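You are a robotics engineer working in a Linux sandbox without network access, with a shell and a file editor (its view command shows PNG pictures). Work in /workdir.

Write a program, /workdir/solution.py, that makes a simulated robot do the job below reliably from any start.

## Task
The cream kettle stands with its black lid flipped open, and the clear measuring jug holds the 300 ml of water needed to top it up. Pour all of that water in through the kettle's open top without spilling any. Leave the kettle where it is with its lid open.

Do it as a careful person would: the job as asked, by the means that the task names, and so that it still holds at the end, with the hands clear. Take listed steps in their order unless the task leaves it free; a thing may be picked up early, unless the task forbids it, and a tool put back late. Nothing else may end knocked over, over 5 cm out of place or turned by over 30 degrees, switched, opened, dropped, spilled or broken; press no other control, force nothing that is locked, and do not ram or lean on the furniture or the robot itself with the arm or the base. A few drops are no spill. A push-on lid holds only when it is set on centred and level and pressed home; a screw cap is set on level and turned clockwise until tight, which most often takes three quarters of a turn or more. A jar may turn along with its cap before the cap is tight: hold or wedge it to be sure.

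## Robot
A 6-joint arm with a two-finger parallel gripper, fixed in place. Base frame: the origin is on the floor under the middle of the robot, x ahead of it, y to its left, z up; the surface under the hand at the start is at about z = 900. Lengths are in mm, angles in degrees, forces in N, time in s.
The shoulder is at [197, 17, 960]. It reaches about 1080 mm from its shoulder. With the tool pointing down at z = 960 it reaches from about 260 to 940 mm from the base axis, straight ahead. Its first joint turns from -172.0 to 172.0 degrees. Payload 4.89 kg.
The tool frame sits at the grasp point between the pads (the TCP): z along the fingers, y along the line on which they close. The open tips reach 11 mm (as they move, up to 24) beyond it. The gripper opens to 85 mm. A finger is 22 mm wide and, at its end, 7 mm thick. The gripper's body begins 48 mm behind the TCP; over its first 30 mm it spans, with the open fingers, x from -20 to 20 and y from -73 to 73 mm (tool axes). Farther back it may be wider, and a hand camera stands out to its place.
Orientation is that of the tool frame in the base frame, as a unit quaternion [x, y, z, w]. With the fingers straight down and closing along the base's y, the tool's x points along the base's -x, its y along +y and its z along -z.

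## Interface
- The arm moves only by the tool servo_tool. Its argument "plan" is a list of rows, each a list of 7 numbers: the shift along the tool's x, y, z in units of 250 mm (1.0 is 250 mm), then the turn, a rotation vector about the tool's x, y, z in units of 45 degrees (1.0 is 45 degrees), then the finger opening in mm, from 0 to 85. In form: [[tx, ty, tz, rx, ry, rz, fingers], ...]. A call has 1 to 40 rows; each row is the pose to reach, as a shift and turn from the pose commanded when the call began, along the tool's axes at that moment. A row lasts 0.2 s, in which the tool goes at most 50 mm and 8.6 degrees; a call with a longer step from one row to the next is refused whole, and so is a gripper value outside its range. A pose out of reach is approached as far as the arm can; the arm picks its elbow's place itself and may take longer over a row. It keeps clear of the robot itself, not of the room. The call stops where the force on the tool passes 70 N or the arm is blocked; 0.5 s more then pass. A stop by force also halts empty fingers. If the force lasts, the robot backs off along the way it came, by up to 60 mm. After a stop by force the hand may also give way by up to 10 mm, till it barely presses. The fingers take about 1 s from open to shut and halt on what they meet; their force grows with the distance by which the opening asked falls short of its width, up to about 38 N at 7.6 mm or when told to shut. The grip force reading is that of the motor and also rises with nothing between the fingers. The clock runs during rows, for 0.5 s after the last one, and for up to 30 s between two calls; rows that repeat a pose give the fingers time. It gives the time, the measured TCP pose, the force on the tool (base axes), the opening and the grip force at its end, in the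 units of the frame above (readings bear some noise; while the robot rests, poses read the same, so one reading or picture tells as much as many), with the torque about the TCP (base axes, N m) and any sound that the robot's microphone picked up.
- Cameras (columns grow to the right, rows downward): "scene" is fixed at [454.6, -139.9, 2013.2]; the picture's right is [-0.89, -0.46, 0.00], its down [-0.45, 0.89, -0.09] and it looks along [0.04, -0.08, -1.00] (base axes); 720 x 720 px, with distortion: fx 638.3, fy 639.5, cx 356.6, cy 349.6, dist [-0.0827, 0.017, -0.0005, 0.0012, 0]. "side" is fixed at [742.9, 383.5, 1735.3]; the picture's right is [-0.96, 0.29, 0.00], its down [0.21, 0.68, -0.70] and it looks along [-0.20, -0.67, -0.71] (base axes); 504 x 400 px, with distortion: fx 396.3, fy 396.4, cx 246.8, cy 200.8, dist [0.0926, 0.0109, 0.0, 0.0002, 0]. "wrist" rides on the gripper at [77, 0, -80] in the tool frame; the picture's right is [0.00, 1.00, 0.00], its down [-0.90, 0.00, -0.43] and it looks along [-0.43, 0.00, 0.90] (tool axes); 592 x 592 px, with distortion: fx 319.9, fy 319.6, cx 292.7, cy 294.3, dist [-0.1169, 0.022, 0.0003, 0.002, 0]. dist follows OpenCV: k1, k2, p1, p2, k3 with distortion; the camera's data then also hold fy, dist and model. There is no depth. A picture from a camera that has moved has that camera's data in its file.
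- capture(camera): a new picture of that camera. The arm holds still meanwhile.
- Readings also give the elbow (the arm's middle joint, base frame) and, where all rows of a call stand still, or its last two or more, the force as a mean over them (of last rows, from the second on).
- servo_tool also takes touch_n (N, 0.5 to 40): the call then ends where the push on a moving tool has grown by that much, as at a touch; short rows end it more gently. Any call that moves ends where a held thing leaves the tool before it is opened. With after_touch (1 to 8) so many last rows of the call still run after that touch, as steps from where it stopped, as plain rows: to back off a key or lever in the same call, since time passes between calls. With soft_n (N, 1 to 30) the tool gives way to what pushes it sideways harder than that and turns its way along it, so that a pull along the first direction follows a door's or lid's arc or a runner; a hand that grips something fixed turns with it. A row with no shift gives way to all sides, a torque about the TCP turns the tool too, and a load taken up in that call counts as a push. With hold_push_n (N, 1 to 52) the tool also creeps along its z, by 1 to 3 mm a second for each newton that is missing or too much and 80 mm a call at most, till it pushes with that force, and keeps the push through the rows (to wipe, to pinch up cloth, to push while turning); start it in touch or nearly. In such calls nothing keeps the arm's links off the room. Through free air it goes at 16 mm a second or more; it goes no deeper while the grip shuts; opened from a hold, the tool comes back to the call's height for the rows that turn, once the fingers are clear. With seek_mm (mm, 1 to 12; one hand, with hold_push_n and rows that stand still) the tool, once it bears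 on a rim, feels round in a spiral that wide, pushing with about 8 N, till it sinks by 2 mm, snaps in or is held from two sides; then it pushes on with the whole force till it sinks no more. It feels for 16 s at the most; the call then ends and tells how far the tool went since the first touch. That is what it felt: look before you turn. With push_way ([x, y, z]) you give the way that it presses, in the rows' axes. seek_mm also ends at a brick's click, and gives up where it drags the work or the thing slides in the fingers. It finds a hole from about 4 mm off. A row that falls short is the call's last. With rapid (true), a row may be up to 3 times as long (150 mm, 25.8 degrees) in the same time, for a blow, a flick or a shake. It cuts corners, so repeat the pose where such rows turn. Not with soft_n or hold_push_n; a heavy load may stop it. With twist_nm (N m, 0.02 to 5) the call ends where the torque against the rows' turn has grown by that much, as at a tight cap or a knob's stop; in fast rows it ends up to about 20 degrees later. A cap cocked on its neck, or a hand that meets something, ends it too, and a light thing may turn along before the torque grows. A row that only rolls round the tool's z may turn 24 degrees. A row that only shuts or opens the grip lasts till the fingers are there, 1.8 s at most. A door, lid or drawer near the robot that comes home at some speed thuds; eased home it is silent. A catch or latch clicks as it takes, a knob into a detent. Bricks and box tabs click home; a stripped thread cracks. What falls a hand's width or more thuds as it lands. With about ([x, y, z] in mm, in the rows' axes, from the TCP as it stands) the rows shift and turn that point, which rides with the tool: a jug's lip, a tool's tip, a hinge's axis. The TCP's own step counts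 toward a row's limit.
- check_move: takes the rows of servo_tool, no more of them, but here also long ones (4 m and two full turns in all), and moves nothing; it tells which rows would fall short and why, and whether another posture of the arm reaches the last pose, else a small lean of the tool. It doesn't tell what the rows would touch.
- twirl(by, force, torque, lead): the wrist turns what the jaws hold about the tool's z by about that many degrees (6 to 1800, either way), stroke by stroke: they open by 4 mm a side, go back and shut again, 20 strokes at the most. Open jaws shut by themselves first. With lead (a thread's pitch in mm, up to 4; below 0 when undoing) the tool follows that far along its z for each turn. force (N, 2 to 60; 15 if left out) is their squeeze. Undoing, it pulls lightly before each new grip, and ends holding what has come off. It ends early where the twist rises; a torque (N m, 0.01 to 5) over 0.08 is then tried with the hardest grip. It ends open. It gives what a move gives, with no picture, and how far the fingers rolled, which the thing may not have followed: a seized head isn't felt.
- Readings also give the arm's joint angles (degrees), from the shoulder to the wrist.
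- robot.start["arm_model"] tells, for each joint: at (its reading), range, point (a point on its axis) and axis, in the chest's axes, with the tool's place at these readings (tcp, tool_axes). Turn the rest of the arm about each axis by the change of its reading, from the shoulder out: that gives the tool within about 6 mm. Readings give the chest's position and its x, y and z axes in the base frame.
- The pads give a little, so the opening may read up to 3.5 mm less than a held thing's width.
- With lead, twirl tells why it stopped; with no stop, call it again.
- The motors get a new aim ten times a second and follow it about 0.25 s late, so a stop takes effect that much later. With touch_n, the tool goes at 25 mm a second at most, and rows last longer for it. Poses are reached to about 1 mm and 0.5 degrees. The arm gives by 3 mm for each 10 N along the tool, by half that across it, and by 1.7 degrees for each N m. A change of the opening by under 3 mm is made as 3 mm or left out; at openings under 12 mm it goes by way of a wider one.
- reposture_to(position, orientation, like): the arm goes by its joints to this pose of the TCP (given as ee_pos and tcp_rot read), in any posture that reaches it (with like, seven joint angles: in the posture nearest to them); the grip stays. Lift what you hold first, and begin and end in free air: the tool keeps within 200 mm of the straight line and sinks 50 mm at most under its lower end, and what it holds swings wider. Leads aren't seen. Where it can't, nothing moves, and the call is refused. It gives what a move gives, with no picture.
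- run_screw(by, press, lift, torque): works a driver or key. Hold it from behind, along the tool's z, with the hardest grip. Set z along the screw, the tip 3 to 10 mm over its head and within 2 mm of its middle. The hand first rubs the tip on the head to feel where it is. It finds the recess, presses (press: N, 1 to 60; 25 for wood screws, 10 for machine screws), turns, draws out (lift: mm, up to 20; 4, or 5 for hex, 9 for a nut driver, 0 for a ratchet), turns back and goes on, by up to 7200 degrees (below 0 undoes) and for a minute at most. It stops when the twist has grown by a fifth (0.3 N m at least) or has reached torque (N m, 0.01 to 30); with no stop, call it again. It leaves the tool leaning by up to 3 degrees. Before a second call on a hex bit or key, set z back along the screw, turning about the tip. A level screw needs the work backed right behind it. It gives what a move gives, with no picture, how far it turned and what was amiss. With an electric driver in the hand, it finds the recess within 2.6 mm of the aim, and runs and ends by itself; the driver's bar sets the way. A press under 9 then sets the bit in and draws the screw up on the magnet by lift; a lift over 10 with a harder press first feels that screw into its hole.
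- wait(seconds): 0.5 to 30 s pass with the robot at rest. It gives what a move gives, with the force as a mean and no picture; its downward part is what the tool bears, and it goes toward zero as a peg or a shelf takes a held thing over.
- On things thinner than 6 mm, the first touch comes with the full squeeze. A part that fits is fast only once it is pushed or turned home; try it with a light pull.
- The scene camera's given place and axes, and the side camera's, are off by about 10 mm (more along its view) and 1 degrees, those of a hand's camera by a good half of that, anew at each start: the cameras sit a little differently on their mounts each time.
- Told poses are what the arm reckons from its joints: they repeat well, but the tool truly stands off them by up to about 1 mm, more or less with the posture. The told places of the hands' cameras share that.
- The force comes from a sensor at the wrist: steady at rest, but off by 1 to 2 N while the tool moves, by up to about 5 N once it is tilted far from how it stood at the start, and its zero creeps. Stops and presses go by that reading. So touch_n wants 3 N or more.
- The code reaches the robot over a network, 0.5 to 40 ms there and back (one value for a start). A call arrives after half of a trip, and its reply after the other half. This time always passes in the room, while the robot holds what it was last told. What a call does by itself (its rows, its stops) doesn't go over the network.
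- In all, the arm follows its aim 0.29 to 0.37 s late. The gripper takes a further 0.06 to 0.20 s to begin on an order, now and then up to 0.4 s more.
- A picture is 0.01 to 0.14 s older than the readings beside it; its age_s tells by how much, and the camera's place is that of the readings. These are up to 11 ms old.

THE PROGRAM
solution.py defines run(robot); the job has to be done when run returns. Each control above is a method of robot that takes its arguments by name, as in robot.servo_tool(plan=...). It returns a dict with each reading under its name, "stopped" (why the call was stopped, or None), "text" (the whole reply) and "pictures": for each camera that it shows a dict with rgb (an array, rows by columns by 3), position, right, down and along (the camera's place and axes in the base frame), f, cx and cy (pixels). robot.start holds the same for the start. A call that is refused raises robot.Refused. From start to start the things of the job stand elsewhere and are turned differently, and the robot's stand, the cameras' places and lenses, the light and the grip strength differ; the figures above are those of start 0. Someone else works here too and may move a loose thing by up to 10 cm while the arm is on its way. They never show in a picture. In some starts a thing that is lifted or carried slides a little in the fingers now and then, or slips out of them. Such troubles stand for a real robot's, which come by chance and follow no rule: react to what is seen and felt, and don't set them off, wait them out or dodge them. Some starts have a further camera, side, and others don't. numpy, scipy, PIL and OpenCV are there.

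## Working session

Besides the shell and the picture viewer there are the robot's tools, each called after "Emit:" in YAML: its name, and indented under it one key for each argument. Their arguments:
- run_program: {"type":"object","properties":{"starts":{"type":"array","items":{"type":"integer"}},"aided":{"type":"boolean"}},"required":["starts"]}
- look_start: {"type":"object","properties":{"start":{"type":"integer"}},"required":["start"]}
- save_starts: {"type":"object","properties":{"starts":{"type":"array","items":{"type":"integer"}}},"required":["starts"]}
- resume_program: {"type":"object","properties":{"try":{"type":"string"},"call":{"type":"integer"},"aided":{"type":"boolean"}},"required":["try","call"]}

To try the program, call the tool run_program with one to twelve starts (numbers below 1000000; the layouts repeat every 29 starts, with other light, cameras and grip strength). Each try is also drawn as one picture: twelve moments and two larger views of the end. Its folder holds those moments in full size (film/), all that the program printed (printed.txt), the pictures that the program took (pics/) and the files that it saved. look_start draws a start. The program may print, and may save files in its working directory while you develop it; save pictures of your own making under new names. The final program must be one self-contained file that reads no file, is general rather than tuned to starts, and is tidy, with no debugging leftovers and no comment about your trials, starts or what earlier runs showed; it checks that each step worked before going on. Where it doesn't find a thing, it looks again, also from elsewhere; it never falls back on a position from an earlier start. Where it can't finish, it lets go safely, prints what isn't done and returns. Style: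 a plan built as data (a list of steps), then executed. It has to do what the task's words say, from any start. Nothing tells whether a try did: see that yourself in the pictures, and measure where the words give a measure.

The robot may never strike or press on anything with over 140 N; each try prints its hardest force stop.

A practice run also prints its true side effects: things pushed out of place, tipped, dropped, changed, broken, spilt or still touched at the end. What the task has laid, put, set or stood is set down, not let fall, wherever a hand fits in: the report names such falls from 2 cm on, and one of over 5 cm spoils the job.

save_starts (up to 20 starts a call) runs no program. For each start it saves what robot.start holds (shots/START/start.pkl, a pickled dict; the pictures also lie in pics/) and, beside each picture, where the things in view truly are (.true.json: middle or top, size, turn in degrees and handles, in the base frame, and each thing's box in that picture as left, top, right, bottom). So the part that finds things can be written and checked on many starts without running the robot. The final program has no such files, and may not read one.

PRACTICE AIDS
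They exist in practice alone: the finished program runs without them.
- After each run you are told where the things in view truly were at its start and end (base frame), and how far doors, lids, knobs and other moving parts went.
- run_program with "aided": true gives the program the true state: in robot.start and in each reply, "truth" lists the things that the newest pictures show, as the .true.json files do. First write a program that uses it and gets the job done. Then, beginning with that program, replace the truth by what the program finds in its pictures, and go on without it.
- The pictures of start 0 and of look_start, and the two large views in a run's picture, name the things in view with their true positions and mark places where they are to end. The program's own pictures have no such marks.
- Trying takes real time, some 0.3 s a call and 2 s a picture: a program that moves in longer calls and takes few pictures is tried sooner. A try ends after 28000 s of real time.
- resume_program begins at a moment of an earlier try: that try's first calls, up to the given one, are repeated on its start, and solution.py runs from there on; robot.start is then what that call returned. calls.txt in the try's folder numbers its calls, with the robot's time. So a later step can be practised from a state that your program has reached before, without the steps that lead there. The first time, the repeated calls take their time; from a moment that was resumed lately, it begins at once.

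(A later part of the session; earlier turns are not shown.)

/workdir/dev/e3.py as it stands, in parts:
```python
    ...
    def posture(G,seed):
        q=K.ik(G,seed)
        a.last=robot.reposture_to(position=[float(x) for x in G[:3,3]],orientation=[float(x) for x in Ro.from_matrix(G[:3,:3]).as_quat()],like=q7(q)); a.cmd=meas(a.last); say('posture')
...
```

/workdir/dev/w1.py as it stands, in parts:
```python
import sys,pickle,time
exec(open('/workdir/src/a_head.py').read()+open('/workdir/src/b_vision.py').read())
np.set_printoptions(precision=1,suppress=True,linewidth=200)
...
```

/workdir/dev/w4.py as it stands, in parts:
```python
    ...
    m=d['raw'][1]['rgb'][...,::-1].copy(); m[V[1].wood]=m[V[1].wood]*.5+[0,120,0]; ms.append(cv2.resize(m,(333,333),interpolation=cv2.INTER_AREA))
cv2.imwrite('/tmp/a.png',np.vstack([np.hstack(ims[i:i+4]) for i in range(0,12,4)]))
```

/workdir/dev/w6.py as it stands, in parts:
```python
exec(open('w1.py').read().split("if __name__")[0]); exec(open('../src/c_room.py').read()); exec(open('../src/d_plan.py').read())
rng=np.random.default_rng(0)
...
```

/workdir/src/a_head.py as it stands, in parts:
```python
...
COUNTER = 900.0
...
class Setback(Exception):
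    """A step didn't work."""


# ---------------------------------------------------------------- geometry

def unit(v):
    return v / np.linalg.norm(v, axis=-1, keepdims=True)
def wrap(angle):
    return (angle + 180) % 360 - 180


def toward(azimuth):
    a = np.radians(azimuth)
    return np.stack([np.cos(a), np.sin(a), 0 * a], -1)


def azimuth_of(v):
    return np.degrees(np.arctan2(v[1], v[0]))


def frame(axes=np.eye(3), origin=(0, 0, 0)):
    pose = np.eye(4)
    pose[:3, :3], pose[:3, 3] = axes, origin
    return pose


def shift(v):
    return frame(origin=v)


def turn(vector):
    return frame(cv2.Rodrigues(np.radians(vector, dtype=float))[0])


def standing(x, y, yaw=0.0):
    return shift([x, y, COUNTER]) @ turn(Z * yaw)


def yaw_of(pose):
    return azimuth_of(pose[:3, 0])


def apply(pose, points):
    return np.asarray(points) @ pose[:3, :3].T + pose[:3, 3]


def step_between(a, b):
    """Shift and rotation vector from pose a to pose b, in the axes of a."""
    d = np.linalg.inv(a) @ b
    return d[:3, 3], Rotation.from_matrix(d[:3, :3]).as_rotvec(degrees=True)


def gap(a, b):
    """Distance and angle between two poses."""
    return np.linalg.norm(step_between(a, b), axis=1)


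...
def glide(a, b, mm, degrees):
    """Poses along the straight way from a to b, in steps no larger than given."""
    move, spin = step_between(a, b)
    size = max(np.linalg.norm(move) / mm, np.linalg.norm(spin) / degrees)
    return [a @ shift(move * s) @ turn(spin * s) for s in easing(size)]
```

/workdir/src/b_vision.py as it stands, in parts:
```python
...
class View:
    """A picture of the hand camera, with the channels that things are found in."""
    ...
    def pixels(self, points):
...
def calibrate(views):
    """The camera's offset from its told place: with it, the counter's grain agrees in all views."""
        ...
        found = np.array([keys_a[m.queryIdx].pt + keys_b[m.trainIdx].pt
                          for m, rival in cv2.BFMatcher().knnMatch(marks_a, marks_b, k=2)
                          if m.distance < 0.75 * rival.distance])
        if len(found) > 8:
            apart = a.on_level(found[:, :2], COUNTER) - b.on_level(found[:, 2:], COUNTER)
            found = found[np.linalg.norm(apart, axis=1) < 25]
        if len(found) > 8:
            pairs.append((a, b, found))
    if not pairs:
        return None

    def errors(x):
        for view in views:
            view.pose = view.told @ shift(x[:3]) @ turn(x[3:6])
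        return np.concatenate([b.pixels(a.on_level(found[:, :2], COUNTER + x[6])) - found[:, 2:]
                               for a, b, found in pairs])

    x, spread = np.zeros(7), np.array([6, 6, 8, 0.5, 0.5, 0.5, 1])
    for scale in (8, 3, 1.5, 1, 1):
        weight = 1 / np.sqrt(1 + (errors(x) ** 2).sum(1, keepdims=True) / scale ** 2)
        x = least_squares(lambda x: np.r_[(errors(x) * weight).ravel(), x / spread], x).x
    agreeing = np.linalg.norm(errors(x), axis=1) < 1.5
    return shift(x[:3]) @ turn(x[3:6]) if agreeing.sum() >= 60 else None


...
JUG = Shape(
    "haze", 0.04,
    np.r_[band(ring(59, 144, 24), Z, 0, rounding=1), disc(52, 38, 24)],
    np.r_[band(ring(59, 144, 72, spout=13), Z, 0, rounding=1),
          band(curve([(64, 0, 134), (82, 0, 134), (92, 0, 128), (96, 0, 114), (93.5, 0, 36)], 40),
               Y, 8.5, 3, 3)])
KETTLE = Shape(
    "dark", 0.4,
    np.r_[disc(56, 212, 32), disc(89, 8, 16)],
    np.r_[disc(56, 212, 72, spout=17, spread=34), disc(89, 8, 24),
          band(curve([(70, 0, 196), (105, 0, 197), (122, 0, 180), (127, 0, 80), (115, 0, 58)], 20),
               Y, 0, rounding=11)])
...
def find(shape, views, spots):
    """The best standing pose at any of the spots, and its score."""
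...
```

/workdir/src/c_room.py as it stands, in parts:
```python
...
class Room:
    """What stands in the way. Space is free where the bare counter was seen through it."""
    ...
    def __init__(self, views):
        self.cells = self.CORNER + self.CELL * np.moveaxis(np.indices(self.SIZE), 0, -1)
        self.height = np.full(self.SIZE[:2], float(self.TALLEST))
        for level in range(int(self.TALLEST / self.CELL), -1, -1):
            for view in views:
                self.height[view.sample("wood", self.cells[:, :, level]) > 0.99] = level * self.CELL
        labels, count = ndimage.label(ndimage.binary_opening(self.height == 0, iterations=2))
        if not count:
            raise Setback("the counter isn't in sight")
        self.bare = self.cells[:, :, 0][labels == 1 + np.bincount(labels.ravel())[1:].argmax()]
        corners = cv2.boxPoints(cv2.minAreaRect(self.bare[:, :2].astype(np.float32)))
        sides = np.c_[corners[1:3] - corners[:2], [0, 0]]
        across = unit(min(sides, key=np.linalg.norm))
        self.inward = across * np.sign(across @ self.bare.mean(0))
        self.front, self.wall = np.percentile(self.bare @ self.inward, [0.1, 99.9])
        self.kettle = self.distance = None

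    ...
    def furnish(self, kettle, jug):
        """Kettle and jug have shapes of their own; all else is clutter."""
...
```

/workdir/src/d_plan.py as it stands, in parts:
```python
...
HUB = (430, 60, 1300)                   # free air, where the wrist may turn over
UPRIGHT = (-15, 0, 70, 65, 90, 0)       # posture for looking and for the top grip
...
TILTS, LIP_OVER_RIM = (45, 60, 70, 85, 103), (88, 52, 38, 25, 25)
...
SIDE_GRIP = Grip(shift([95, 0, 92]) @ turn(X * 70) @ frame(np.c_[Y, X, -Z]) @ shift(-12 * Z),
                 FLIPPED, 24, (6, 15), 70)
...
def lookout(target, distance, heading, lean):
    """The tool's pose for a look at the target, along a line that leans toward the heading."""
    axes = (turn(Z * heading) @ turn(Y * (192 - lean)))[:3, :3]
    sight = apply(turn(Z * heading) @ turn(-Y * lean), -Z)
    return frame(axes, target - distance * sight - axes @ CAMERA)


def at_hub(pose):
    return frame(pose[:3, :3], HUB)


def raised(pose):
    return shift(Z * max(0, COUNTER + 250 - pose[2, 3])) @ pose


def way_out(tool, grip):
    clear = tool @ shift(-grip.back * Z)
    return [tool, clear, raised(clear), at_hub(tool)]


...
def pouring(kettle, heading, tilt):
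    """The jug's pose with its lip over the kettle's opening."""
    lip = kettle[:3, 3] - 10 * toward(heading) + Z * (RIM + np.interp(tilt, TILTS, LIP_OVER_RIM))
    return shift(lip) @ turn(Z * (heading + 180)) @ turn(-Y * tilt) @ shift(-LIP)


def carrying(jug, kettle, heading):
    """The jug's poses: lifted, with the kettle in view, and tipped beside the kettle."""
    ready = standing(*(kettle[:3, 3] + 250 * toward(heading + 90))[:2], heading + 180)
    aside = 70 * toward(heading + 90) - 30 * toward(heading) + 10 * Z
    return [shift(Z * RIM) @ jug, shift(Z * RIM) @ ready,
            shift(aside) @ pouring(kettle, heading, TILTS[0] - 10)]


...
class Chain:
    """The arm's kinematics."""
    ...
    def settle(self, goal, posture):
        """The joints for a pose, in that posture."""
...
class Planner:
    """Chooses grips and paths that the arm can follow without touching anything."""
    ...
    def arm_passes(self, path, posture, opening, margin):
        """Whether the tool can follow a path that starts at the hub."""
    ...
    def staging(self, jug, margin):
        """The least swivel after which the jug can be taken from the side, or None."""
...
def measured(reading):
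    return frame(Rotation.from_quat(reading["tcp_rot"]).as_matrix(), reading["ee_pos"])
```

```bash
cd /workdir/src; cat > e_job.py <<'E'
# ----------------------------------------------------------------- the arm

FREE, NEAR, CARRY, GENTLE = (35, 4), (10, 3), (14, 2.5), (4, 0.7)    # mm and degrees per row


class Arm:
    """Moves the tool to poses in the base frame."""

    def __init__(self, robot):
        self.robot, self.chain = robot, Chain(robot.start)
        self.reading, self.aim, self.opening = robot.start, measured(robot.start), 85

    def follow(self, poses, **options):
        """Go through the poses. A stop is a setback, unless a touch was asked for."""
        for i in range(0, len(poses), 40):
            part = poses[i:i + 40]
            steps = (step_between(self.aim, pose) for pose in part)
            rows = [np.r_[move / 250, spin / 45, self.opening].tolist() for move, spin in steps]
            self.reading = self.robot.servo_tool(plan=rows, **options)
            stopped, reached = self.reading["stopped"], measured(self.reading)
            short = np.any(gap(part[-1], reached) > (8, 4))
            self.aim = reached if stopped or short else part[-1]
            if stopped and "touch_n" in options:
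                return False
            if stopped or short:
                raise Setback(f"the arm stopped short ({stopped or 'out of reach'})")
        return True

    def move(self, pose, speed=FREE, **options):
        return self.follow(glide(self.aim, pose, *speed) + [pose], **options)

    def fingers(self, opening):
        self.opening = opening
        self.follow([self.aim] * 5)

    def face(self, pose, posture):
        """At the hub, take up a pose's orientation in that posture."""
        self.move(at_hub(self.aim))
        joints = self.chain.settle(at_hub(pose), posture)
        like = np.zeros(len(self.chain.real))
        like[self.chain.real] = posture if joints is None else joints
        self.reading = self.robot.reposture_to(
            position=list(HUB), orientation=Rotation.from_matrix(pose[:3, :3]).as_quat().tolist(),
            like=like.tolist())
        self.aim = measured(self.reading)
        if np.any(gap(self.aim, at_hub(pose)) > (8, 4)):
            raise Setback("the wrist didn't come round")

    def load(self):
        """The downward force on the tool, at rest."""
        self.reading = self.robot.wait(seconds=1.0)
        return -self.reading["contact_force"][2]

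    def picture(self):
        return self.robot.capture(camera="wrist")["pictures"]["wrist"]


# ----------------------------------------------------------------- the job

# Where to look from at first, and where else: target on the counter, distance, heading, lean.
LOOKOUTS = [((620, -80), 600, 25, 28), ((560, -140), 560, -15, 18), ((620, -80), 600, -45, 28),
            ((540, -200), 600, -75, 30), ((660, 80), 560, -10, 25), ((480, -300), 560, -45, 25)]
SEEN = {"jug": 0.2, "kettle": 0.3}      # least scores of a fit that is believed
EMPTY_JUG = 1.6                         # more than the empty jug weighs


class Job:
    def __init__(self, robot):
        self.arm = Arm(robot)
        self.mount = self.planner = self.jug = self.kettle = self.heading = None
        self.home = None            # where the jug stood before it was swivelled
        self.grip = None            # the grip whose fingers are at the handle
        self.way_back = []          # the tool's poses that led from the counter to where the jug is now
        self.tare = self.water = 0.0
        self.poured = False

    def look(self):
        return View(self.arm.picture(), self.mount)

    def survey(self):
        views, trouble = [], None
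        for target, *aspect in LOOKOUTS:
            pose = lookout(np.r_[target, COUNTER], *aspect)
            if not views:
                self.arm.opening = 85
                self.arm.face(pose, UPRIGHT)
            self.arm.move(pose)
            views.append(View(self.arm.picture()))
            if len(views) >= 3:
                try:
                    self.recognise(views)
                    return self.inspect(views)
                except Unseen as error:
                    trouble = error
        raise trouble

    def recognise(self, views):
        self.mount = calibrate(views)
        room = Room(views)
        spots = room.spots()
        self.kettle = believed("kettle", *find(KETTLE, views[-3:], spots))
        self.jug = believed("jug", *find(JUG, views[-3:], spots))
        room.furnish(self.kettle, self.jug)
        self.planner = Planner(self.arm.chain, room)

    def inspect(self, views):
        """Look at the jug from two sides, near by."""
        centre, close = apply(self.jug, 80 * Z), []
        ahead = azimuth_of(self.planner.room.inward)
        for headings in ((-45, -25, 0), (70, 45, 25)):
            for heading in headings:
                pose = lookout(centre, 360, ahead + heading, 22)
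                path = [at_hub(self.arm.aim), self.arm.aim, pose, at_hub(pose)]
                if self.planner.arm_passes(path, UPRIGHT, 85, 15):
                    self.arm.move(pose)
                    close.append(self.look())
                    break
        self.mount = calibrate(views + close)
        self.jug = believed("jug", *refine(JUG, self.jug, close or views))
        self.kettle = believed("kettle", *refine(KETTLE, self.kettle, views))
        room = Room(views + close)
        room.furnish(self.kettle, self.jug)
        self.planner = Planner(self.arm.chain, room)

    def confirm_jug(self, mm, degrees):
        """See that the jug stands where it should, and note where exactly."""
        pose, score = refine(JUG, self.jug, [self.look()])
        if score < SEEN["jug"] or np.any(gap(pose, self.jug) > (mm, degrees)):
            raise Setback("the jug isn't where it was")
        self.jug = pose

    def grasp(self, grip):
        _, before, above, _ = way_out(self.jug @ grip.pose, grip)
        self.arm.opening = grip.opening
        self.arm.face(above, grip.posture)
        self.arm.move(above)
        if not self.arm.move(before, NEAR, touch_n=8):
            raise Setback("the hand met something")
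        self.confirm_jug(12, 10)
        self.tare = self.arm.load()
        self.arm.move(self.jug @ grip.pose @ shift(-50 * Z), NEAR)
        self.grip = grip
        if not self.arm.move(self.jug @ grip.pose, NEAR, touch_n=5):
            raise Setback("the fingers met something")
        self.arm.fingers(0)
        self.check_hold()

    def check_hold(self):
        least, most = self.grip.width
        if not least < self.arm.reading["width"] < most:
            self.way_back = []
            raise Setback("the handle isn't between the fingers")

    def release(self):
        """Let go of the standing jug and look at it from where the fingers are clear."""
        self.withdraw()
        self.confirm_jug(25, 15)
        self.arm.move(raised(self.arm.aim), CARRY)

    def withdraw(self):
        grip, self.grip = self.grip, None
        self.arm.fingers(grip.opening)
        self.arm.move(self.arm.aim @ shift(-grip.back * Z), NEAR)

    def slide(self, grip, moves):
        self.grasp(grip)
        correction = self.jug[:3, 3] - moves[0][:3, 3], wrap(yaw_of(self.jug) - yaw_of(moves[0]))
        shares = np.linspace(1, 0, len(moves))
        self.arm.follow([shift(correction[0] * s) @ jug @ turn(Z * correction[1] * s) @ grip.pose
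                         for jug, s in zip(moves, shares)])
        self.check_hold()
        self.jug = moves[-1]
        self.release()

    def present_handle(self):
        if self.planner.heading(self.jug, 10) is not None:
            return
        swivel = self.planner.staging(self.jug, 10) or self.planner.staging(self.jug, 3)
        if not swivel:
            raise Setback("there is no room to take the jug")
        home = self.jug if self.home is None else self.home
        self.slide(*swivel)
        self.home = home

    def take_jug(self):
        self.heading = self.planner.heading(self.jug, 3)
        if self.heading is None:
            raise Setback("there is no room to take the jug")
        self.grasp(SIDE_GRIP)

    def carry(self, jug, speed=CARRY):
        self.way_back.append(self.arm.aim)
        self.arm.move(jug @ SIDE_GRIP.pose, speed)
        self.check_hold()

    def carry_back(self, depth):
        while len(self.way_back) > depth:
            self.arm.move(self.way_back[-1], CARRY)
            self.way_back.pop()
            self.check_hold()

    def lift_jug(self):
        self.carry(shift(30 * Z) @ self.jug, GENTLE)
        weight = self.arm.load() - self.tare
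        print(f"the jug weighs {weight:.1f} N")
        if weight < 0.4:
            raise Setback("the jug didn't come up")
        self.water = weight - EMPTY_JUG

    def bring_to_kettle(self):
        for jug in carrying(self.jug, self.kettle, self.heading)[:2]:
            self.carry(jug)
        self.confirm_kettle()

    def confirm_kettle(self):
        pose, score = refine(KETTLE, self.kettle, [self.look()])
        if score < SEEN["kettle"] or gap(pose, self.kettle)[0] > 12:
            raise Setback("the kettle isn't where it was")

    def pour(self):
        depth, full = len(self.way_back), self.arm.load()
        for linger in (3, 6):
            self.carry(carrying(self.jug, self.kettle, self.heading)[2])
            self.carry(pouring(self.kettle, self.heading, TILTS[0]), NEAR)
            self.tip(TILTS[0], TILTS[-1], 0.6)
            self.arm.robot.wait(seconds=linger)
            self.tip(TILTS[-1], TILTS[0], 2.5)
            self.carry_back(depth)
            gone = full - self.arm.load()
            print(f"{gone:.1f} N of water have been poured")
            if gone > self.water:
                self.poured = True
                return self.confirm_kettle()
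        raise Setback("water is left in the jug")

    def tip(self, start, end, rate):
        tilts = np.linspace(start, end, int(abs(end - start) / rate) + 2)[1:]
        self.arm.follow([pouring(self.kettle, self.heading, t) @ SIDE_GRIP.pose for t in tilts])
        self.check_hold()

    def set_down(self):
        """Lower the jug till the counter bears it; it may have slid in the fingers."""
        self.carry_back(1)
        lowest, hanging = shift(-8 * Z) @ self.way_back[0], self.arm.load()
        for _ in range(4):
            touched = not self.arm.move(lowest, (2.5, 1), touch_n=4)
            if hanging - self.arm.load() > 1.5 or not touched:
                break
        self.way_back = []

    def put_down(self):
        self.set_down()
        self.release()

    def swivel_back(self):
        if self.home is None or np.all(gap(self.jug, self.home) < (10, 8)):
            return
        swivel = self.planner.swivel(self.jug, self.home, 2)
        if not swivel:
            raise Setback("there is no room to swivel the jug back")
        self.slide(*swivel)

    def stand_clear(self):
        """From any state: set the jug down, let go of it and go back to the hub."""
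        if self.way_back:
            self.set_down()
        if self.grip:
            self.withdraw()
        self.arm.move(raised(self.arm.aim), CARRY)
        self.arm.move(at_hub(self.arm.aim))


def believed(name, pose, score):
    if score < SEEN[name]:
        raise Unseen(f"the {name} wasn't found")
    return pose


# needs_water: left out when the plan is taken up again after the water has been poured
Step = namedtuple("Step", "aim action needs_water")

PLAN = [
    Step("find the jug and the kettle", Job.survey, False),
    Step("swivel the jug's handle within reach", Job.present_handle, True),
    Step("take the jug by its handle", Job.take_jug, True),
    Step("lift and weigh the jug", Job.lift_jug, True),
    Step("bring the jug to the kettle", Job.bring_to_kettle, True),
    Step("pour the water into the kettle", Job.pour, True),
    Step("set the jug down", Job.put_down, True),
    Step("swivel the jug back", Job.swivel_back, False),
    Step("take the hand clear", Job.stand_clear, False),
]


def run(robot):
    job, troubles = Job(robot), (Setback, robot.Refused)
    for _ in range(5):
        steps = [step for step in PLAN if not (step.needs_water and job.poured)]
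        try:
            while steps:
                steps[0].action(job)
                steps.pop(0)
            print("Done: the water is in the kettle.")
            return
        except troubles as trouble:
            print(f"Couldn't {steps[0].aim}: {trouble}.")
        for _ in range(3):
            try:
                job.stand_clear()
                break
            except troubles as trouble:
                print(f"Couldn't stand clear: {trouble}.")
        else:
            break
    print("Not done: " + "; ".join(step.aim for step in steps) + ".")
E
python - <<'E'
s=open('a_head.py').read()
s=s.replace('''    """A step didn't work."""
''','''    """A step didn't work."""


class Unseen(Setback):
    """The pictures so far don't show what is looked for."""
''')
open('a_head.py','w').write(s)
s=open('b_vision.py').read()
s=s.replace('''    if not pairs:
        return None
''','''    if not pairs:
        raise Unseen("the pictures show too little of the counter")
''').replace('''    agreeing = np.linalg.norm(errors(x), axis=1) < 1.5
    return shift(x[:3]) @ turn(x[3:6]) if agreeing.sum() >= 60 else None
''','''    if np.sum(np.linalg.norm(errors(x), axis=1) < 1.5) < 60:
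        raise Unseen("the pictures of the counter don't agree")
    return shift(x[:3]) @ turn(x[3:6])
''')
open('b_vision.py','w').write(s)
s=open('c_room.py').read()
s=s.replace('raise Setback("the counter','raise Unseen("the counter')
open('c_room.py','w').write(s)
E
cat > z_hooks.py <<'E'


# ======== development hooks (not part of the final program)
import pickle as _pk
np.set_printoptions(precision=1, suppress=True, linewidth=200)
_LOG, _T, _OUT = [], {}, open('trace.txt', 'w')
def _say(*a): print(*a, file=_OUT, flush=True)
def _tj():
    j = _T.get('measuring jug')
    if not j: return None
    c = np.array(j['centre']) - 14.3 * toward(j['yaw']); return standing(c[0], c[1], j['yaw'])
def _tk():
    k = _T.get('kettle')
    if not k: return None
    c = np.array(k['centre']) - 31.5 * toward(k['yaw']); return standing(c[0], c[1], k['yaw'])
def _err(P, G):
    if G is None: return None
    m, r = step_between(G, P); return np.r_[m[:2], r[2]]
class _Spy:
    def __init__(s, r): s.r = r; s.start = r.start; s.Refused = r.Refused; s.last = r.start; s.n = 0
    def __getattr__(s, name):
        def call(**kw):
            x = getattr(s.r, name)(**kw); s.n += 1
            for t in x.get('truth') or []: _T[t['name']] = t
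            if name == 'capture':
                _LOG.append(dict(n=s.n, step=_T.get('step'), pic=x['pictures'][kw['camera']], tool=measured(s.last), truth=dict(_T), width=s.last['width']))
            else:
                s.last = x; j = _T.get('measuring jug'); extra = ''
                if j: extra = f"jug {j['centre']} y{j['yaw']} t{j['tilt']} intool {apply(np.linalg.inv(measured(x)), j['handles'][0])}"
                _say(f"  {s.n} {name[:5]}{len(kw.get('plan', []))} t{x['time']} p{x['ee_pos']} F{x['contact_force']} M{x['torque']} w{x['width']} q{np.round(np.delete(x['joint angles'], 2))} {extra} {x['stopped'] or ''}")
            return x
        return call
_refine = refine
def refine(shape, pose, views):
    p, s = _refine(shape, pose, views)
    if len(views) != 3:
        _say('  fit', shape.channel, len(views), f'score {s:.2f} moved', _err(p, pose), 'err', _err(p, _tj() if shape is JUG else _tk()))
        if _LOG: _LOG[-1].setdefault('fits', []).append((shape.channel, pose, p, s, views[-1].pose))
    return p, s
_believed = believed
def believed(name, pose, score):
    _say('  found', name, f'{score:.2f}', pose[:2, 3], round(yaw_of(pose)), 'err', _err(pose, _tj() if name == 'jug' else _tk()))
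    return _believed(name, pose, score)
def _wrap(step):
    def action(job):
        _T['step'] = step.aim; _say('STEP', step.aim)
        try: step.action(job)
        except Exception as e: _say('EXC', repr(e)); raise
    return step._replace(action=action)
PLAN = [_wrap(s) for s in PLAN]
_run = run
def run(robot):
    for t in robot.start.get('truth') or []: _T[t['name']] = t
    try: _run(_Spy(robot))
    finally: _pk.dump(_LOG, open('log.pkl', 'wb'))
E
cat > /workdir/build.sh <<'E'
cd /workdir/src
cat a_head.py b_vision.py c_room.py d_plan.py e_job.py > ../solution.py
[ "$1" = dev ] && cat z_hooks.py >> ../solution.py
python -m py_compile ../solution.py; wc -l ../solution.py
E
sh /workdir/build.sh dev; rm -rf /workdir/__pycache__
```

```text
918 ../solution.py
```

Emit:
run_program:
  starts: [1,6]
  aided: true

```text
start 1: the program ran to its end; ended at 251 s after 82 calls; force stops 0; side effects: none; picture: runs/010_start1/film.png
truly, at the start (base frame, mm): measuring jug middle [569.0, -23.0, 972.0], turned 139.0 degrees; kettle middle [724.0, -196.0, 1014.0], turned 45.0 degrees; mug middle [227.0, -310.0, 947.0], turned -165.0 degrees; mug middle [320.0, -218.0, 947.0], turned -140.0 degrees; lid middle [488.0, -516.0, 1053.0], turned -135.0 degrees; mug middle [412.0, -126.0, 947.0], turned -115.0 degrees
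truly, at the end (base frame, mm): measuring jug middle [569.0, -21.0, 972.0], turned 141.0 degrees; kettle middle [724.0, -196.0, 1014.0], turned 45.0 degrees; mug middle [412.0, -126.0, 947.0], turned -115.0 degrees; kettle lid middle [739.0, -180.0, 1172.0], turned to 81.8 degrees (shut 0.0, open 82.0)
truly, parts that move: kettle lid turns from 0 (shut) to 82 (open) degrees: 82 at the start, 81.8 to 82 on the way, 81.8 at the end; toaster lever slides from 0 (shut) to 76 (open) mm: -0 at the start, -0 to -0 on the way, -0 at the end; toaster browning dial turns from 0 (shut) to 250 (open) degrees: 100 at the start, 100 to 100 on the way, 100 at the end; toaster cancel button slides from 0 (shut) to 2 (open) mm: -0 at the start, -0 to -0 on the way, -0 at the end; kettle switch turns from 0 (shut) to 14 (open) degrees: 0 at the start, 0 to 0 on the way, 0 at the end
the jug weighs 4.5 N
3.4 N of water have been poured
Done: the water is in the kettle.

start 6: the program ran to its end; ended at 817 s after 237 calls; force stops 0; side effects: none; picture: runs/010_start6/film.png
truly, at the start (base frame, mm): measuring jug middle [603.0, -57.0, 972.0], turned -135.0 degrees; kettle middle [811.0, -271.0, 1014.0], turned 45.0 degrees; mug middle [499.0, -202.0, 947.0], turned -115.0 degrees
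truly, at the end (base frame, mm): measuring jug middle [599.0, -55.0, 972.0], turned -136.0 degrees; kettle middle [811.0, -271.0, 1014.0], turned 45.0 degrees; mug middle [499.0, -202.0, 947.0], turned -115.0 degrees
truly, parts that move: kettle lid turns from 0 (shut) to 82 (open) degrees: 82 at the start, 81.8 to 82 on the way, 81.8 at the end; toaster browning dial turns from 0 (shut) to 250 (open) degrees: 100 at the start, 100 to 100 on the way, 100 at the end; toaster lever slides from 0 (shut) to 76 (open) mm: -0 at the start, -0 to -0 on the way, -0 at the end; toaster cancel button slides from 0 (shut) to 2 (open) mm: -0 at the start, -0 to -0 on the way, -0 at the end; kettle switch turns from 0 (shut) to 14 (open) degrees: 0 at the start, 0 to 0 on the way, 0 at the end
the jug weighs 5.6 N
3.9 N of water have been poured
3.0 N of water have been poured
Couldn't pour the water into the kettle: water is left in the jug.
the jug weighs 2.6 N
0.5 N of water have been poured
0.3 N of water have been poured
Couldn't pour the water into the kettle: water is left in the jug.
the jug weighs 1.7 N
-1.0 N of water have been poured
-0.1 N of water have been poured
Couldn't pour the water into the kettle: water is left in the jug.
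the jug weighs 1.3 N
0.5 N of water have been poured
Done: the water is in the kettle.
```

```bash
cd /workdir; cut -c1-230 runs/010_start1/trace.txt | grep -v "servo" ; echo; grep -E "wait|STEP|fit|found" runs/010_start6/trace.txt | cut -c1-150 | head -70
```

```text
STEP find the jug and the kettle
  2 repos0 t5.8 p[429.8, 60.2, 1299.7] F[-0.2, 0.6, -1.2] M[-0.02, -0.08, -0.04] w85.3 q[-20. -24.  89.  77.  79. -43.] jug [569.0, -23.0, 972.0] y139.0 t0 intool [ 32.4 -60.  323.5] 
  found kettle 0.71 [ 700.8 -218.6] 44 err [-0.9  0.5 -0.8]
  found jug 0.44 [581.2 -32.9] 140 err [-1.4 -0.6  1.3]
  fit haze 2 score 0.55 moved [ 0.5  0.2 -0.7] err [-0.9 -0.3  0.6]
  found jug 0.55 [580.7 -32.7] 140 err [-0.9 -0.3  0.6]
  found kettle 0.70 [ 700.2 -218.4] 44 err [-1.1  1.  -1.1]
STEP swivel the jug's handle within reach
  15 repos0 t44.6 p[430.4, 59.8, 1299.6] F[0.5, 0.5, -0.8] M[-0.05, 0.06, 0.0] w46.4 q[-12. -14.  78.  64.  90.  29.] jug [569.0, -23.0, 972.0] y139.0 t0 intool [-79.9  26.4 319.4] 
  fit haze 1 score 0.38 moved [-0.3 -0.7  0.2] err [-1.2 -1.   0.7]
  19 wait0 t49.7 p[512.0, 25.0, 1148.6] F[0.4, 0.1, -1.2] M[-0.02, 0.04, 0.0] w46.4 q[-14.  -8.  97.  89.  90.  26.] jug [569.0, -23.0, 972.0] y139.0 t0 intool [  6.    0.3 168.6] 
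  fit haze 1 score 0.34 moved [ 0.2  2.5 -1.3] err [-1.7 -0.6 -0.3]
STEP take the jug by its handle
  30 repos0 t90.0 p[429.6, 60.1, 1299.9] F[0.7, 2.9, -2.8] M[-0.49, -0.19, -0.3] w24.4 q[  21.   -5.   84.  -55. -151.   41.] jug [571.0, 14.0, 972.0] y-137.0 t0 intool [-256.4    8.2  230.9] 
  fit haze 1 score 0.43 moved [0.1 1.8 0.8] err [-1.6  1.1  0.4]
  34 wait0 t100.8 p[460.2, 17.1, 1020.8] F[0.7, 2.4, -1.8] M[-0.37, -0.12, -0.24] w24.4 q[  11.   -1.  121.   -4. -143.   29.] jug [571.0, 14.0, 972.0] y-137.0 t0 intool [-11.7   0.7  86.4] 
STEP lift and weigh the jug
  39 wait0 t112.5 p[506.8, -33.0, 1026.0] F[0.2, 2.4, -6.3] M[-0.62, 0.19, -0.21] w9.7 q[  -0.   -1.  120.    1. -133.   20.] jug [571.0, 15.0, 998.0] y-137.0 t3 intool [-13.3   0.2  13.3] 
STEP bring the jug to the kettle
  fit dark 1 score 0.54 moved [ 3.4 -0.2 -0.2] err [ 2.2  0.7 -1.3]
STEP pour the water into the kettle
  43 wait0 t122.6 p[440.7, -118.9, 1208.7] F[0.9, 2.8, -6.0] M[-0.61, 0.24, -0.31] w10.1 q[ -30.  -26.  110.  -27. -100.    4.] jug [500.0, -65.0, 1181.0] y-132.0 t3 intool [-12.9  -0.4  13.3] 
  49 wait0 t157.1 p[680.3, -224.8, 1310.0] F[1.2, 2.6, -4.1] M[-0.32, -0.27, -0.22] w9.7 q[ -17.   11.   77.    4. -134. -107.] jug [658.0, -264.0, 1238.0] y51.0 t105 intool [-12.5   0.3  13.2] 
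  53 wait0 t172.8 p[440.6, -118.5, 1208.5] F[0.6, 2.0, -2.6] M[-0.35, 0.03, -0.2] w9.7 q[ -31.  -26.  110.  -27. -100.    4.] jug [500.0, -64.0, 1181.0] y-132.0 t3 intool [-12.6  -0.1  13.6] 
  fit dark 1 score 0.54 moved [2.5 0.1 0.2] err [ 1.3  1.1 -0.8]
STEP set the jug down
  57 wait0 t183.0 p[506.5, -33.7, 1026.7] F[0.9, 2.8, -2.0] M[-0.36, 0.14, -0.27] w9.7 q[  -0.   -1.  120.    0. -133.   20.] jug [571.0, 15.0, 1000.0] y-137.0 t2 intool [-12.8   0.3  13.6] 
  59 wait0 t188.6 p[506.1, -33.7, 1000.1] F[0.9, 2.8, -0.8] M[-0.21, -0.24, -0.25] w9.7 q[  -0.    1.  122.    6. -133.   20.] jug [571.0, 15.0, 974.0] y-137.0 t2 intool [-12.5  -0.6  12.9] 
  61 wait0 t191.6 p[505.8, -33.8, 999.4] F[0.0, 2.6, 1.1] M[-0.14, -0.31, -0.28] w9.7 q[  -1.    1.  122.    6. -132.   20.] jug [570.0, 15.0, 974.0] y-137.0 t1 intool [-12.7  -0.8  13.1] 
  fit haze 1 score 0.42 moved [ 0.1 -1.7  0.8] err [-1.6  0.9  1.2]
STEP swivel the jug back
  67 repos0 t210.2 p[429.6, 60.2, 1299.9] F[-0.3, 0.5, -1.0] M[-0.06, -0.06, -0.02] w45.6 q[-12. -14.  78.  64.  90. -56.] jug [570.0, 15.0, 972.0] y-137.0 t0 intool [  10.5 -127.3  320.1] 
  fit haze 1 score 0.43 moved [-0.4  0.2 -2.1] err [-2.   1.1 -0.9]
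  71 wait0 t215.5 p[518.4, -37.0, 1148.1] F[0.3, 0.6, 0.0] M[-0.09, 0.05, 0.02] w45.6 q[-22.  -7.  96.  89.  90. -66.] jug [570.0, 15.0, 972.0] y-137.0 t0 intool [  6.6   4.  168.1] 
  fit haze 1 score 0.41 moved [ 0.6 -2.2  0.5] err [-1.7 -0.5 -1. ]
STEP take the hand clear

STEP find the jug and the kettle
  found kettle 0.67 [ 785.  -292.2] 44 err [-1.9  3.4 -0.9]
  found jug 0.47 [613.1 -46.3] -135 err [-0.4 -0.4 -0.2]
  fit haze 2 score 0.42 moved [-0.4 -0.7  7.1] err [-0.9 -1.1  7. ]
  found jug 0.42 [613.  -45.5] -128 err [-0.9 -1.1  7. ]
  found kettle 0.67 [ 784.  -292.5] 44 err [-2.8  3.9 -1.3]
STEP swivel the jug's handle within reach
  fit haze 1 score 0.66 moved [ 0.3 -0.6 -6.3] err [-0.5 -1.6  0.6]
  19 wait0 t48.8 p[557.1, -116.4, 1147.5] F[0.5, 0.8, 0.4] M[-0.1, 0.08, 0.01] w46.4 q[-28.   0.  89.  90.  90. 100.] jug [603.0, -57.0, 972.0] y-135.
  fit haze 1 score 0.66 moved [-0.4 -0.5 -0.3] err [-0.5 -1.4  0.4]
STEP take the jug by its handle
  fit haze 1 score 0.35 moved [0.3 0.6 2.3] err [-0.2 -0.8  2.7]
  33 wait0 t89.5 p[489.8, -55.1, 1020.1] F[1.7, -2.2, -0.9] M[-0.01, 0.02, 0.06] w23.5 q[  -5.   -4.  124.    3. -129.   17.] jug [603.0, -56.0, 972.0
STEP lift and weigh the jug
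  38 wait0 t100.9 p[537.0, -107.3, 1025.8] F[2.2, -2.6, -6.5] M[-0.35, 0.26, 0.04] w9.9 q[ -15.   -2.  120.    6. -117.   10.] jug [601.0, -58.0, 998.
STEP bring the jug to the kettle
  fit dark 1 score 0.49 moved [ 1.2 -3.9  1.4] err [-1.6 -0.1  0.2]
STEP pour the water into the kettle
  42 wait0 t110.4 p[523.8, -192.1, 1207.8] F[1.1, -2.2, -6.1] M[-0.34, 0.24, 0.13] w9.9 q[-35. -12. 101. -22. -97.   2.] jug [586.0, -140.0, 1180.0] y
  48 wait0 t144.7 p[762.8, -300.0, 1309.3] F[1.0, -2.3, -3.5] M[-0.27, -0.15, 0.07] w9.6 q[ -22.   25.   59.   -1. -129. -106.] jug [743.0, -340.0, 12
  52 wait0 t160.3 p[524.1, -192.5, 1208.3] F[1.5, -3.0, -2.2] M[-0.04, 0.14, 0.17] w9.6 q[-35. -12. 101. -22. -96.   2.] jug [586.0, -140.0, 1181.0] y
  58 wait0 t197.7 p[763.1, -299.8, 1309.9] F[0.9, -3.1, -4.0] M[-0.33, -0.19, 0.14] w9.6 q[ -22.   25.   59.   -0. -129. -106.] jug [743.0, -340.0, 12
  62 wait0 t213.2 p[523.8, -191.8, 1207.8] F[2.1, -2.6, -3.1] M[-0.13, 0.08, 0.08] w9.6 q[-35. -12. 101. -22. -97.   2.] jug [586.0, -140.0, 1181.0] y
  65 wait0 t222.6 p[537.2, -107.0, 1026.1] F[1.7, -1.8, -3.0] M[-0.17, 0.08, 0.03] w9.6 q[ -15.   -2.  120.    5. -117.   10.] jug [601.0, -58.0, 999.
  67 wait0 t228.2 p[536.9, -106.8, 1000.2] F[2.1, -2.5, -0.3] M[0.13, -0.14, 0.11] w9.6 q[ -15.   -0.  123.   10. -117.   11.] jug [601.0, -58.0, 974.
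STEP find the jug and the kettle
  found kettle 0.68 [ 783.4 -293.4] 43 err [-3.9  3.7 -1.5]
  found jug 0.51 [610.9 -48.2] -138 err [ 0.4 -0.4 -0.6]
  fit haze 2 score 0.53 moved [-0.2 -0.1  0.2] err [ 0.2 -0.5 -0.4]
  found jug 0.53 [611. -48.] -137 err [ 0.2 -0.5 -0.4]
  found kettle 0.69 [ 786.5 -294.2] 44 err [-2.3  0.9 -0.9]
STEP swivel the jug's handle within reach
STEP take the jug by its handle
  fit haze 1 score 0.39 moved [-0.5  0.9  0.4] err [-0.4  0.4 -0. ]
  90 wait0 t297.2 p[489.3, -55.6, 1020.5] F[1.9, -2.6, -0.8] M[0.0, 0.04, 0.06] w24.4 q[  -5.   -4.  124.    3. -130.   18.] jug [601.0, -58.0, 972.0]
STEP lift and weigh the jug
  95 wait0 t308.7 p[535.3, -105.0, 1026.3] F[3.0, -2.2, -3.4] M[-0.21, 0.12, -0.11] w9.6 q[ -13.   -1.  119.    4. -121.   13.] jug [601.0, -58.0, 999
STEP bring the jug to the kettle
  fit dark 1 score 0.46 moved [1.6 1.2 0.6] err [-0.6  2.1 -0.3]
STEP pour the water into the kettle
  99 wait0 t318.3 p[527.4, -195.0, 1208.6] F[1.5, -2.5, -2.5] M[-0.1, 0.12, 0.12] w9.6 q[-36. -12. 101. -22. -95.   2.] jug [587.0, -141.0, 1181.0] y-
  105 wait0 t352.6 p[766.8, -300.8, 1310.6] F[1.1, -2.0, -3.7] M[-0.29, -0.18, 0.04] w9.6 q[ -22.   25.   58.   -1. -129. -106.] jug [746.0, -340.0, 1
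  109 wait0 t368.2 p[527.7, -194.9, 1208.1] F[1.1, -2.7, -2.0] M[-0.05, 0.13, 0.19] w9.6 q[-36. -12. 101. -22. -95.   2.] jug [587.0, -141.0, 1181.0] 
  115 wait0 t405.4 p[766.8, -300.0, 1310.3] F[0.8, -2.7, -3.1] M[-0.2, -0.12, 0.13] w9.6 q[ -22.   25.   58.   -1. -128. -106.] jug [746.0, -339.0, 12
  119 wait0 t421.1 p[527.3, -195.7, 1208.4] F[1.5, -3.1, -2.2] M[-0.03, 0.15, 0.2] w9.6 q[-36. -12. 101. -22. -95.   2.] jug [587.0, -141.0, 1181.0] y
  122 wait0 t430.6 p[535.3, -105.3, 1026.6] F[1.8, -2.3, -1.8] M[-0.04, 0.19, 0.06] w9.6 q[ -14.   -1.  119.    4. -121.   12.] jug [600.0, -57.0, 999
  124 wait0 t436.3 p[534.6, -104.8, 999.3] F[2.2, -1.6, 0.0] M[0.13, -0.14, -0.03] w9.9 q[ -14.    1.  122.    9. -121.   13.] jug [599.0, -56.0, 974.
STEP find the jug and the kettle
  found kettle 0.69 [ 784.2 -292.7] 44 err [-2.8  3.6 -1.3]
  found jug 0.51 [608.5 -45.7] -136 err [ 0.3 -0.6 -0.7]
  fit haze 2 score 0.49 moved [-0.6 -0.5  0.1] err [-0.3 -1.1 -0.6]
  found jug 0.49 [608.6 -44.9] -136 err [-0.3 -1.1 -0.6]
  found kettle 0.69 [ 784.2 -292.9] 44 err [-2.9  3.5 -1.3]
STEP swivel the jug's handle within reach
STEP take the jug by its handle
  fit haze 1 score 0.36 moved [-0.2  3.3  1.5] err [-0.5  2.2  0.9]
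  147 wait0 t505.4 p[487.1, -56.5, 1020.6] F[1.2, -2.0, -0.6] M[0.01, 0.03, 0.08] w24.1 q[  -6.   -6.  125.    4. -127.   16.] jug [599.0, -56.0, 972.
STEP lift and weigh the jug
  152 wait0 t517.0 p[537.1, -107.4, 1026.2] F[1.6, -1.7, -2.3] M[-0.14, 0.15, -0.01] w9.6 q[ -16.   -3.  121.    5. -117.   10.] jug [599.0, -56.0, 99
STEP bring the jug to the kettle
  fit dark 1 score 0.48 moved [ 2.2 -2.9  0.1] err [-0.8  0.5 -1.1]
STEP pour the water into the kettle
  156 wait0 t526.5 p[525.3, -192.0, 1208.1] F[2.2, -2.4, -1.7] M[-0.02, 0.22, 0.05] w9.6 q[-35. -13. 101. -22. -96.   2.] jug [585.0, -137.0, 1181.0] 
  162 wait0 t560.8 p[763.8, -298.9, 1310.5] F[0.9, -2.0, -3.1] M[-0.2, -0.13, 0.07] w9.6 q[ -22.   25.   59.   -1. -129. -106.] jug [742.0, -337.0, 12
  166 wait0 t576.4 p[524.9, -191.7, 1208.0] F[1.7, -2.4, -2.7] M[-0.11, 0.1, 0.11] w9.6 q[-35. -13. 101. -22. -96.   2.] jug [585.0, -138.0, 1181.0] y
  172 wait0 t613.7 p[763.6, -298.3, 1310.8] F[1.3, -2.6, -4.4] M[-0.37, -0.22, 0.04] w9.6 q[ -22.   25.   58.   -2. -129. -106.] jug [742.0, -337.0, 1
  176 wait0 t629.3 p[525.2, -192.1, 1207.7] F[1.4, -3.0, -1.8] M[0.01, 0.18, 0.17] w9.6 q[-35. -12. 101. -22. -96.   2.] jug [585.0, -138.0, 1181.0] y
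  179 wait0 t638.7 p[536.8, -107.6, 1026.1] F[2.0, -2.6, -1.0] M[0.05, 0.28, 0.07] w9.6 q[ -16.   -3.  121.    5. -116.   10.] jug [599.0, -56.0, 999.
  181 wait0 t644.4 p[536.9, -106.8, 999.0] F[2.2, -1.8, 0.8] M[0.2, -0.07, 0.04] w9.6 q[ -16.   -1.  123.   10. -116.   11.] jug [600.0, -55.0, 974.0]
STEP find the jug and the kettle
```

View /workdir/runs/010_start1/film.png

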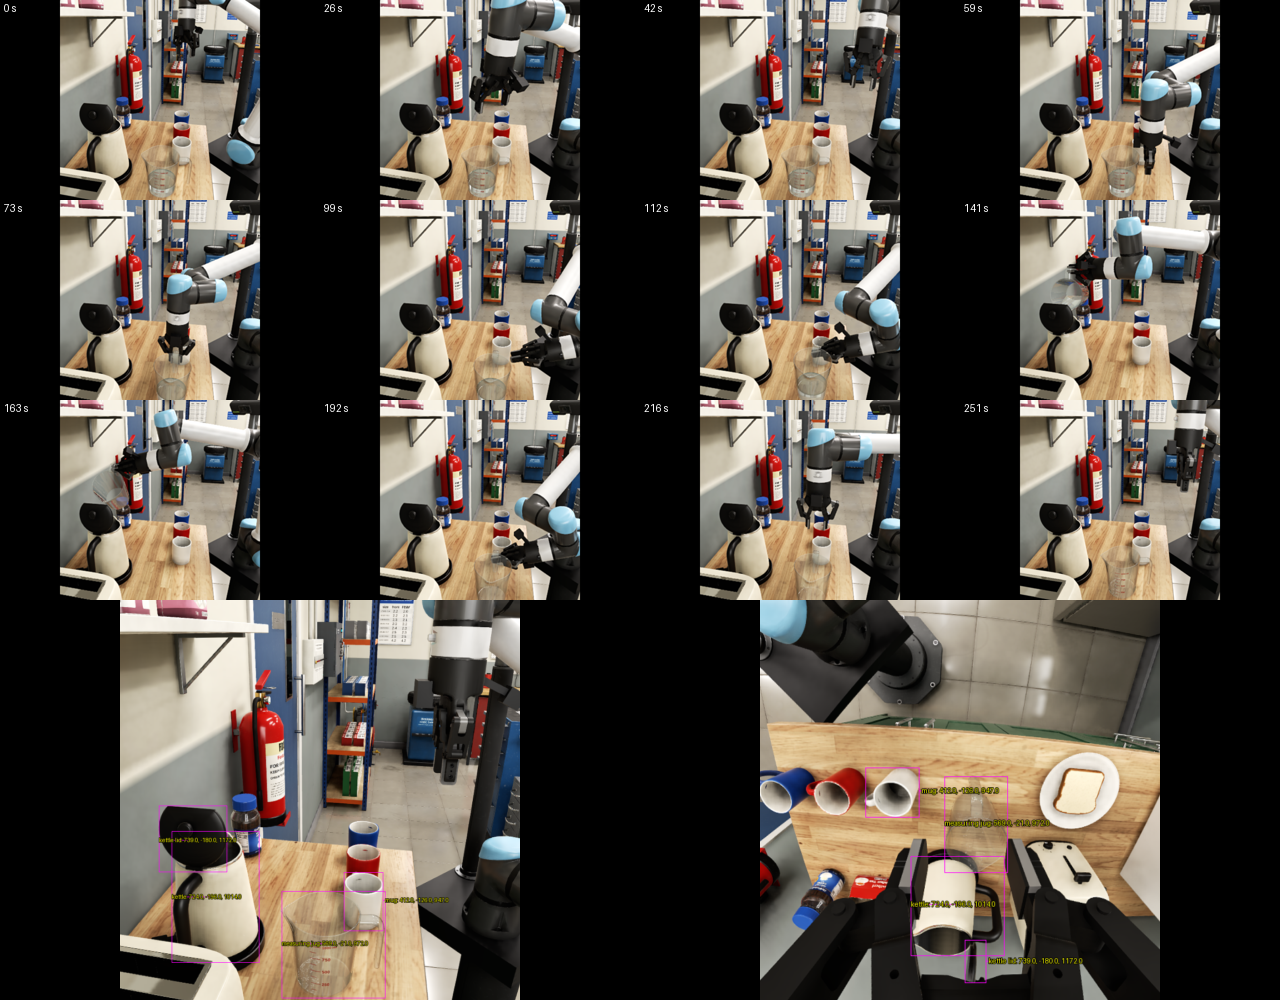

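```bash
cd /workdir; cat > solution.py <<'E'
def run(robot):
    for s,n in ((0.5,10),(2,8),(6,5)):
        print(s,[robot.wait(seconds=s)['contact_force'][2] for _ in range(n)])
    print(robot.wait(seconds=1)['text'])
    for i in range(6):
        robot.servo_tool(plan=[[0,0,.1*(-1)**i,0,0,0,85]]*2); print([robot.wait(seconds=1)['contact_force'][2] for _ in range(4)])
E
cat > dev/lg.py <<'E'
# usage: lg.py run idx... -> /tmp/a.png with the fitted outline drawn
import sys,pickle
exec(open('/workdir/src/a_head.py').read()+open('/workdir/src/b_vision.py').read())
ims=[]
for a in sys.argv[1:]:
    r,idx=a.split(':'); L=pickle.load(open(f'/workdir/runs/{r}/log.pkl','rb'))
    for i in map(int,idx.split(',')):
        l=L[i]; v=View(l['pic']); im=np.ascontiguousarray(l['pic']['rgb'][...,::-1])
        h=np.nan_to_num(v.haze); h=np.dstack([np.clip((h-np.median(h[v.wood]))*600+60,0,255).astype(np.uint8)]*3)
        for ch,p0,p,s,cam in l.get('fits',[])[:1]:
            v.pose=cam
            for q in v.pixels(apply(p,(JUG if ch=='haze' else KETTLE).whole[::2,:3])): cv2.circle(im,tuple(np.round(q).astype(int)),1,(0,0,255),-1)
        cv2.putText(im,f'{r} {i}',(5,585),0,.6,(0,255,255),1); ims+=[im,h]
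while len(ims)%4: ims.append(ims[0]*0)
cv2.imwrite('/tmp/a.png',cv2.resize(np.vstack([np.hstack(ims[i:i+4]) for i in range(0,len(ims),4)]),None,fx=.75,fy=.75,interpolation=cv2.INTER_AREA))
E
python - <<'E'
import pickle
print([(i,l['step'][:6]) for i,l in enumerate(pickle.load(open('/workdir/runs/010_start6/log.pkl','rb')))])
E
python dev/lg.py 010_start6:3,4,5,7,13,14
```

```text
[(0, 'find t'), (1, 'find t'), (2, 'find t'), (3, 'find t'), (4, 'find t'), (5, 'swivel'), (6, 'swivel'), (7, 'take t'), (8, 'bring '), (9, 'find t'), (10, 'find t'), (11, 'find t'), (12, 'find t'), (13, 'find t'), (14, 'take t'), (15, 'bring '), (16, 'find t'), (17, 'find t'), (18, 'find t'), (19, 'find t'), (20, 'find t'), (21, 'take t'), (22, 'bring '), (23, 'find t'), (24, 'find t'), (25, 'find t'), (26, 'find t'), (27, 'find t'), (28, 'take t'), (29, 'bring '), (30, 'pour t'), (31, 'set th')]
```

Emit:
run_program:
  starts: [6]
  aided: true

```text
start 6: the program ran to its end; ended at 107 s after 54 calls; force stops 0; side effects: none; picture: runs/011_start6/film.png
truly, at the start (base frame, mm): measuring jug middle [603.0, -57.0, 972.0], turned -135.0 degrees; kettle middle [811.0, -271.0, 1014.0], turned 45.0 degrees; mug middle [499.0, -202.0, 947.0], turned -115.0 degrees
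truly, at the end (base frame, mm): measuring jug middle [603.0, -57.0, 972.0], turned -135.0 degrees; kettle middle [811.0, -271.0, 1014.0], turned 45.0 degrees; mug middle [499.0, -202.0, 947.0], turned -115.0 degrees
0.5 [-0.1, 0.1, 0.1, -0.1, -0.1, -0.3, -0.1, 0.0, 0.0, -0.1]
2 [-0.2, 0.0, -0.1, -0.3, 0.0, -0.1, -0.2, -0.1]
6 [0.0, -0.2, 0.0, 0.2, -0.4]
time: 64.4
ee_pos: [387.6, -15.6, 1322.6]
tcp_rot: [0.0, 1.0, 0.0, 0.0]
contact_force: [0.1, 0.3, -0.1]
mean force: [-0.05, 0.2, -0.07]
torque: [-0.03, 0.01, 0.0]
width: 85.3
gripper_force: 0.2
joint angles: [-26.9, -18.7, 0.0, 77.7, 58.9, 90.0, -26.8]
elbow: [-58.0, 68.0, 1363.2]
chest position: [-0.1, -0.2, 960.2]
chest axes: [[1.0, 0.0, 0.0], [0.0, 1.0, 0.0], [0.0, 0.0, 1.0]]
[0.0, -0.2, -0.3, -0.2]
[-0.2, -0.1, 0.2, 0.1]
[-0.3, -0.3, -0.3, -0.3]
[-0.6, -0.9, -0.8, -1.0]
[-0.1, 0.0, -0.1, 0.1]
[-0.8, -0.9, -1.1, -0.8]
```

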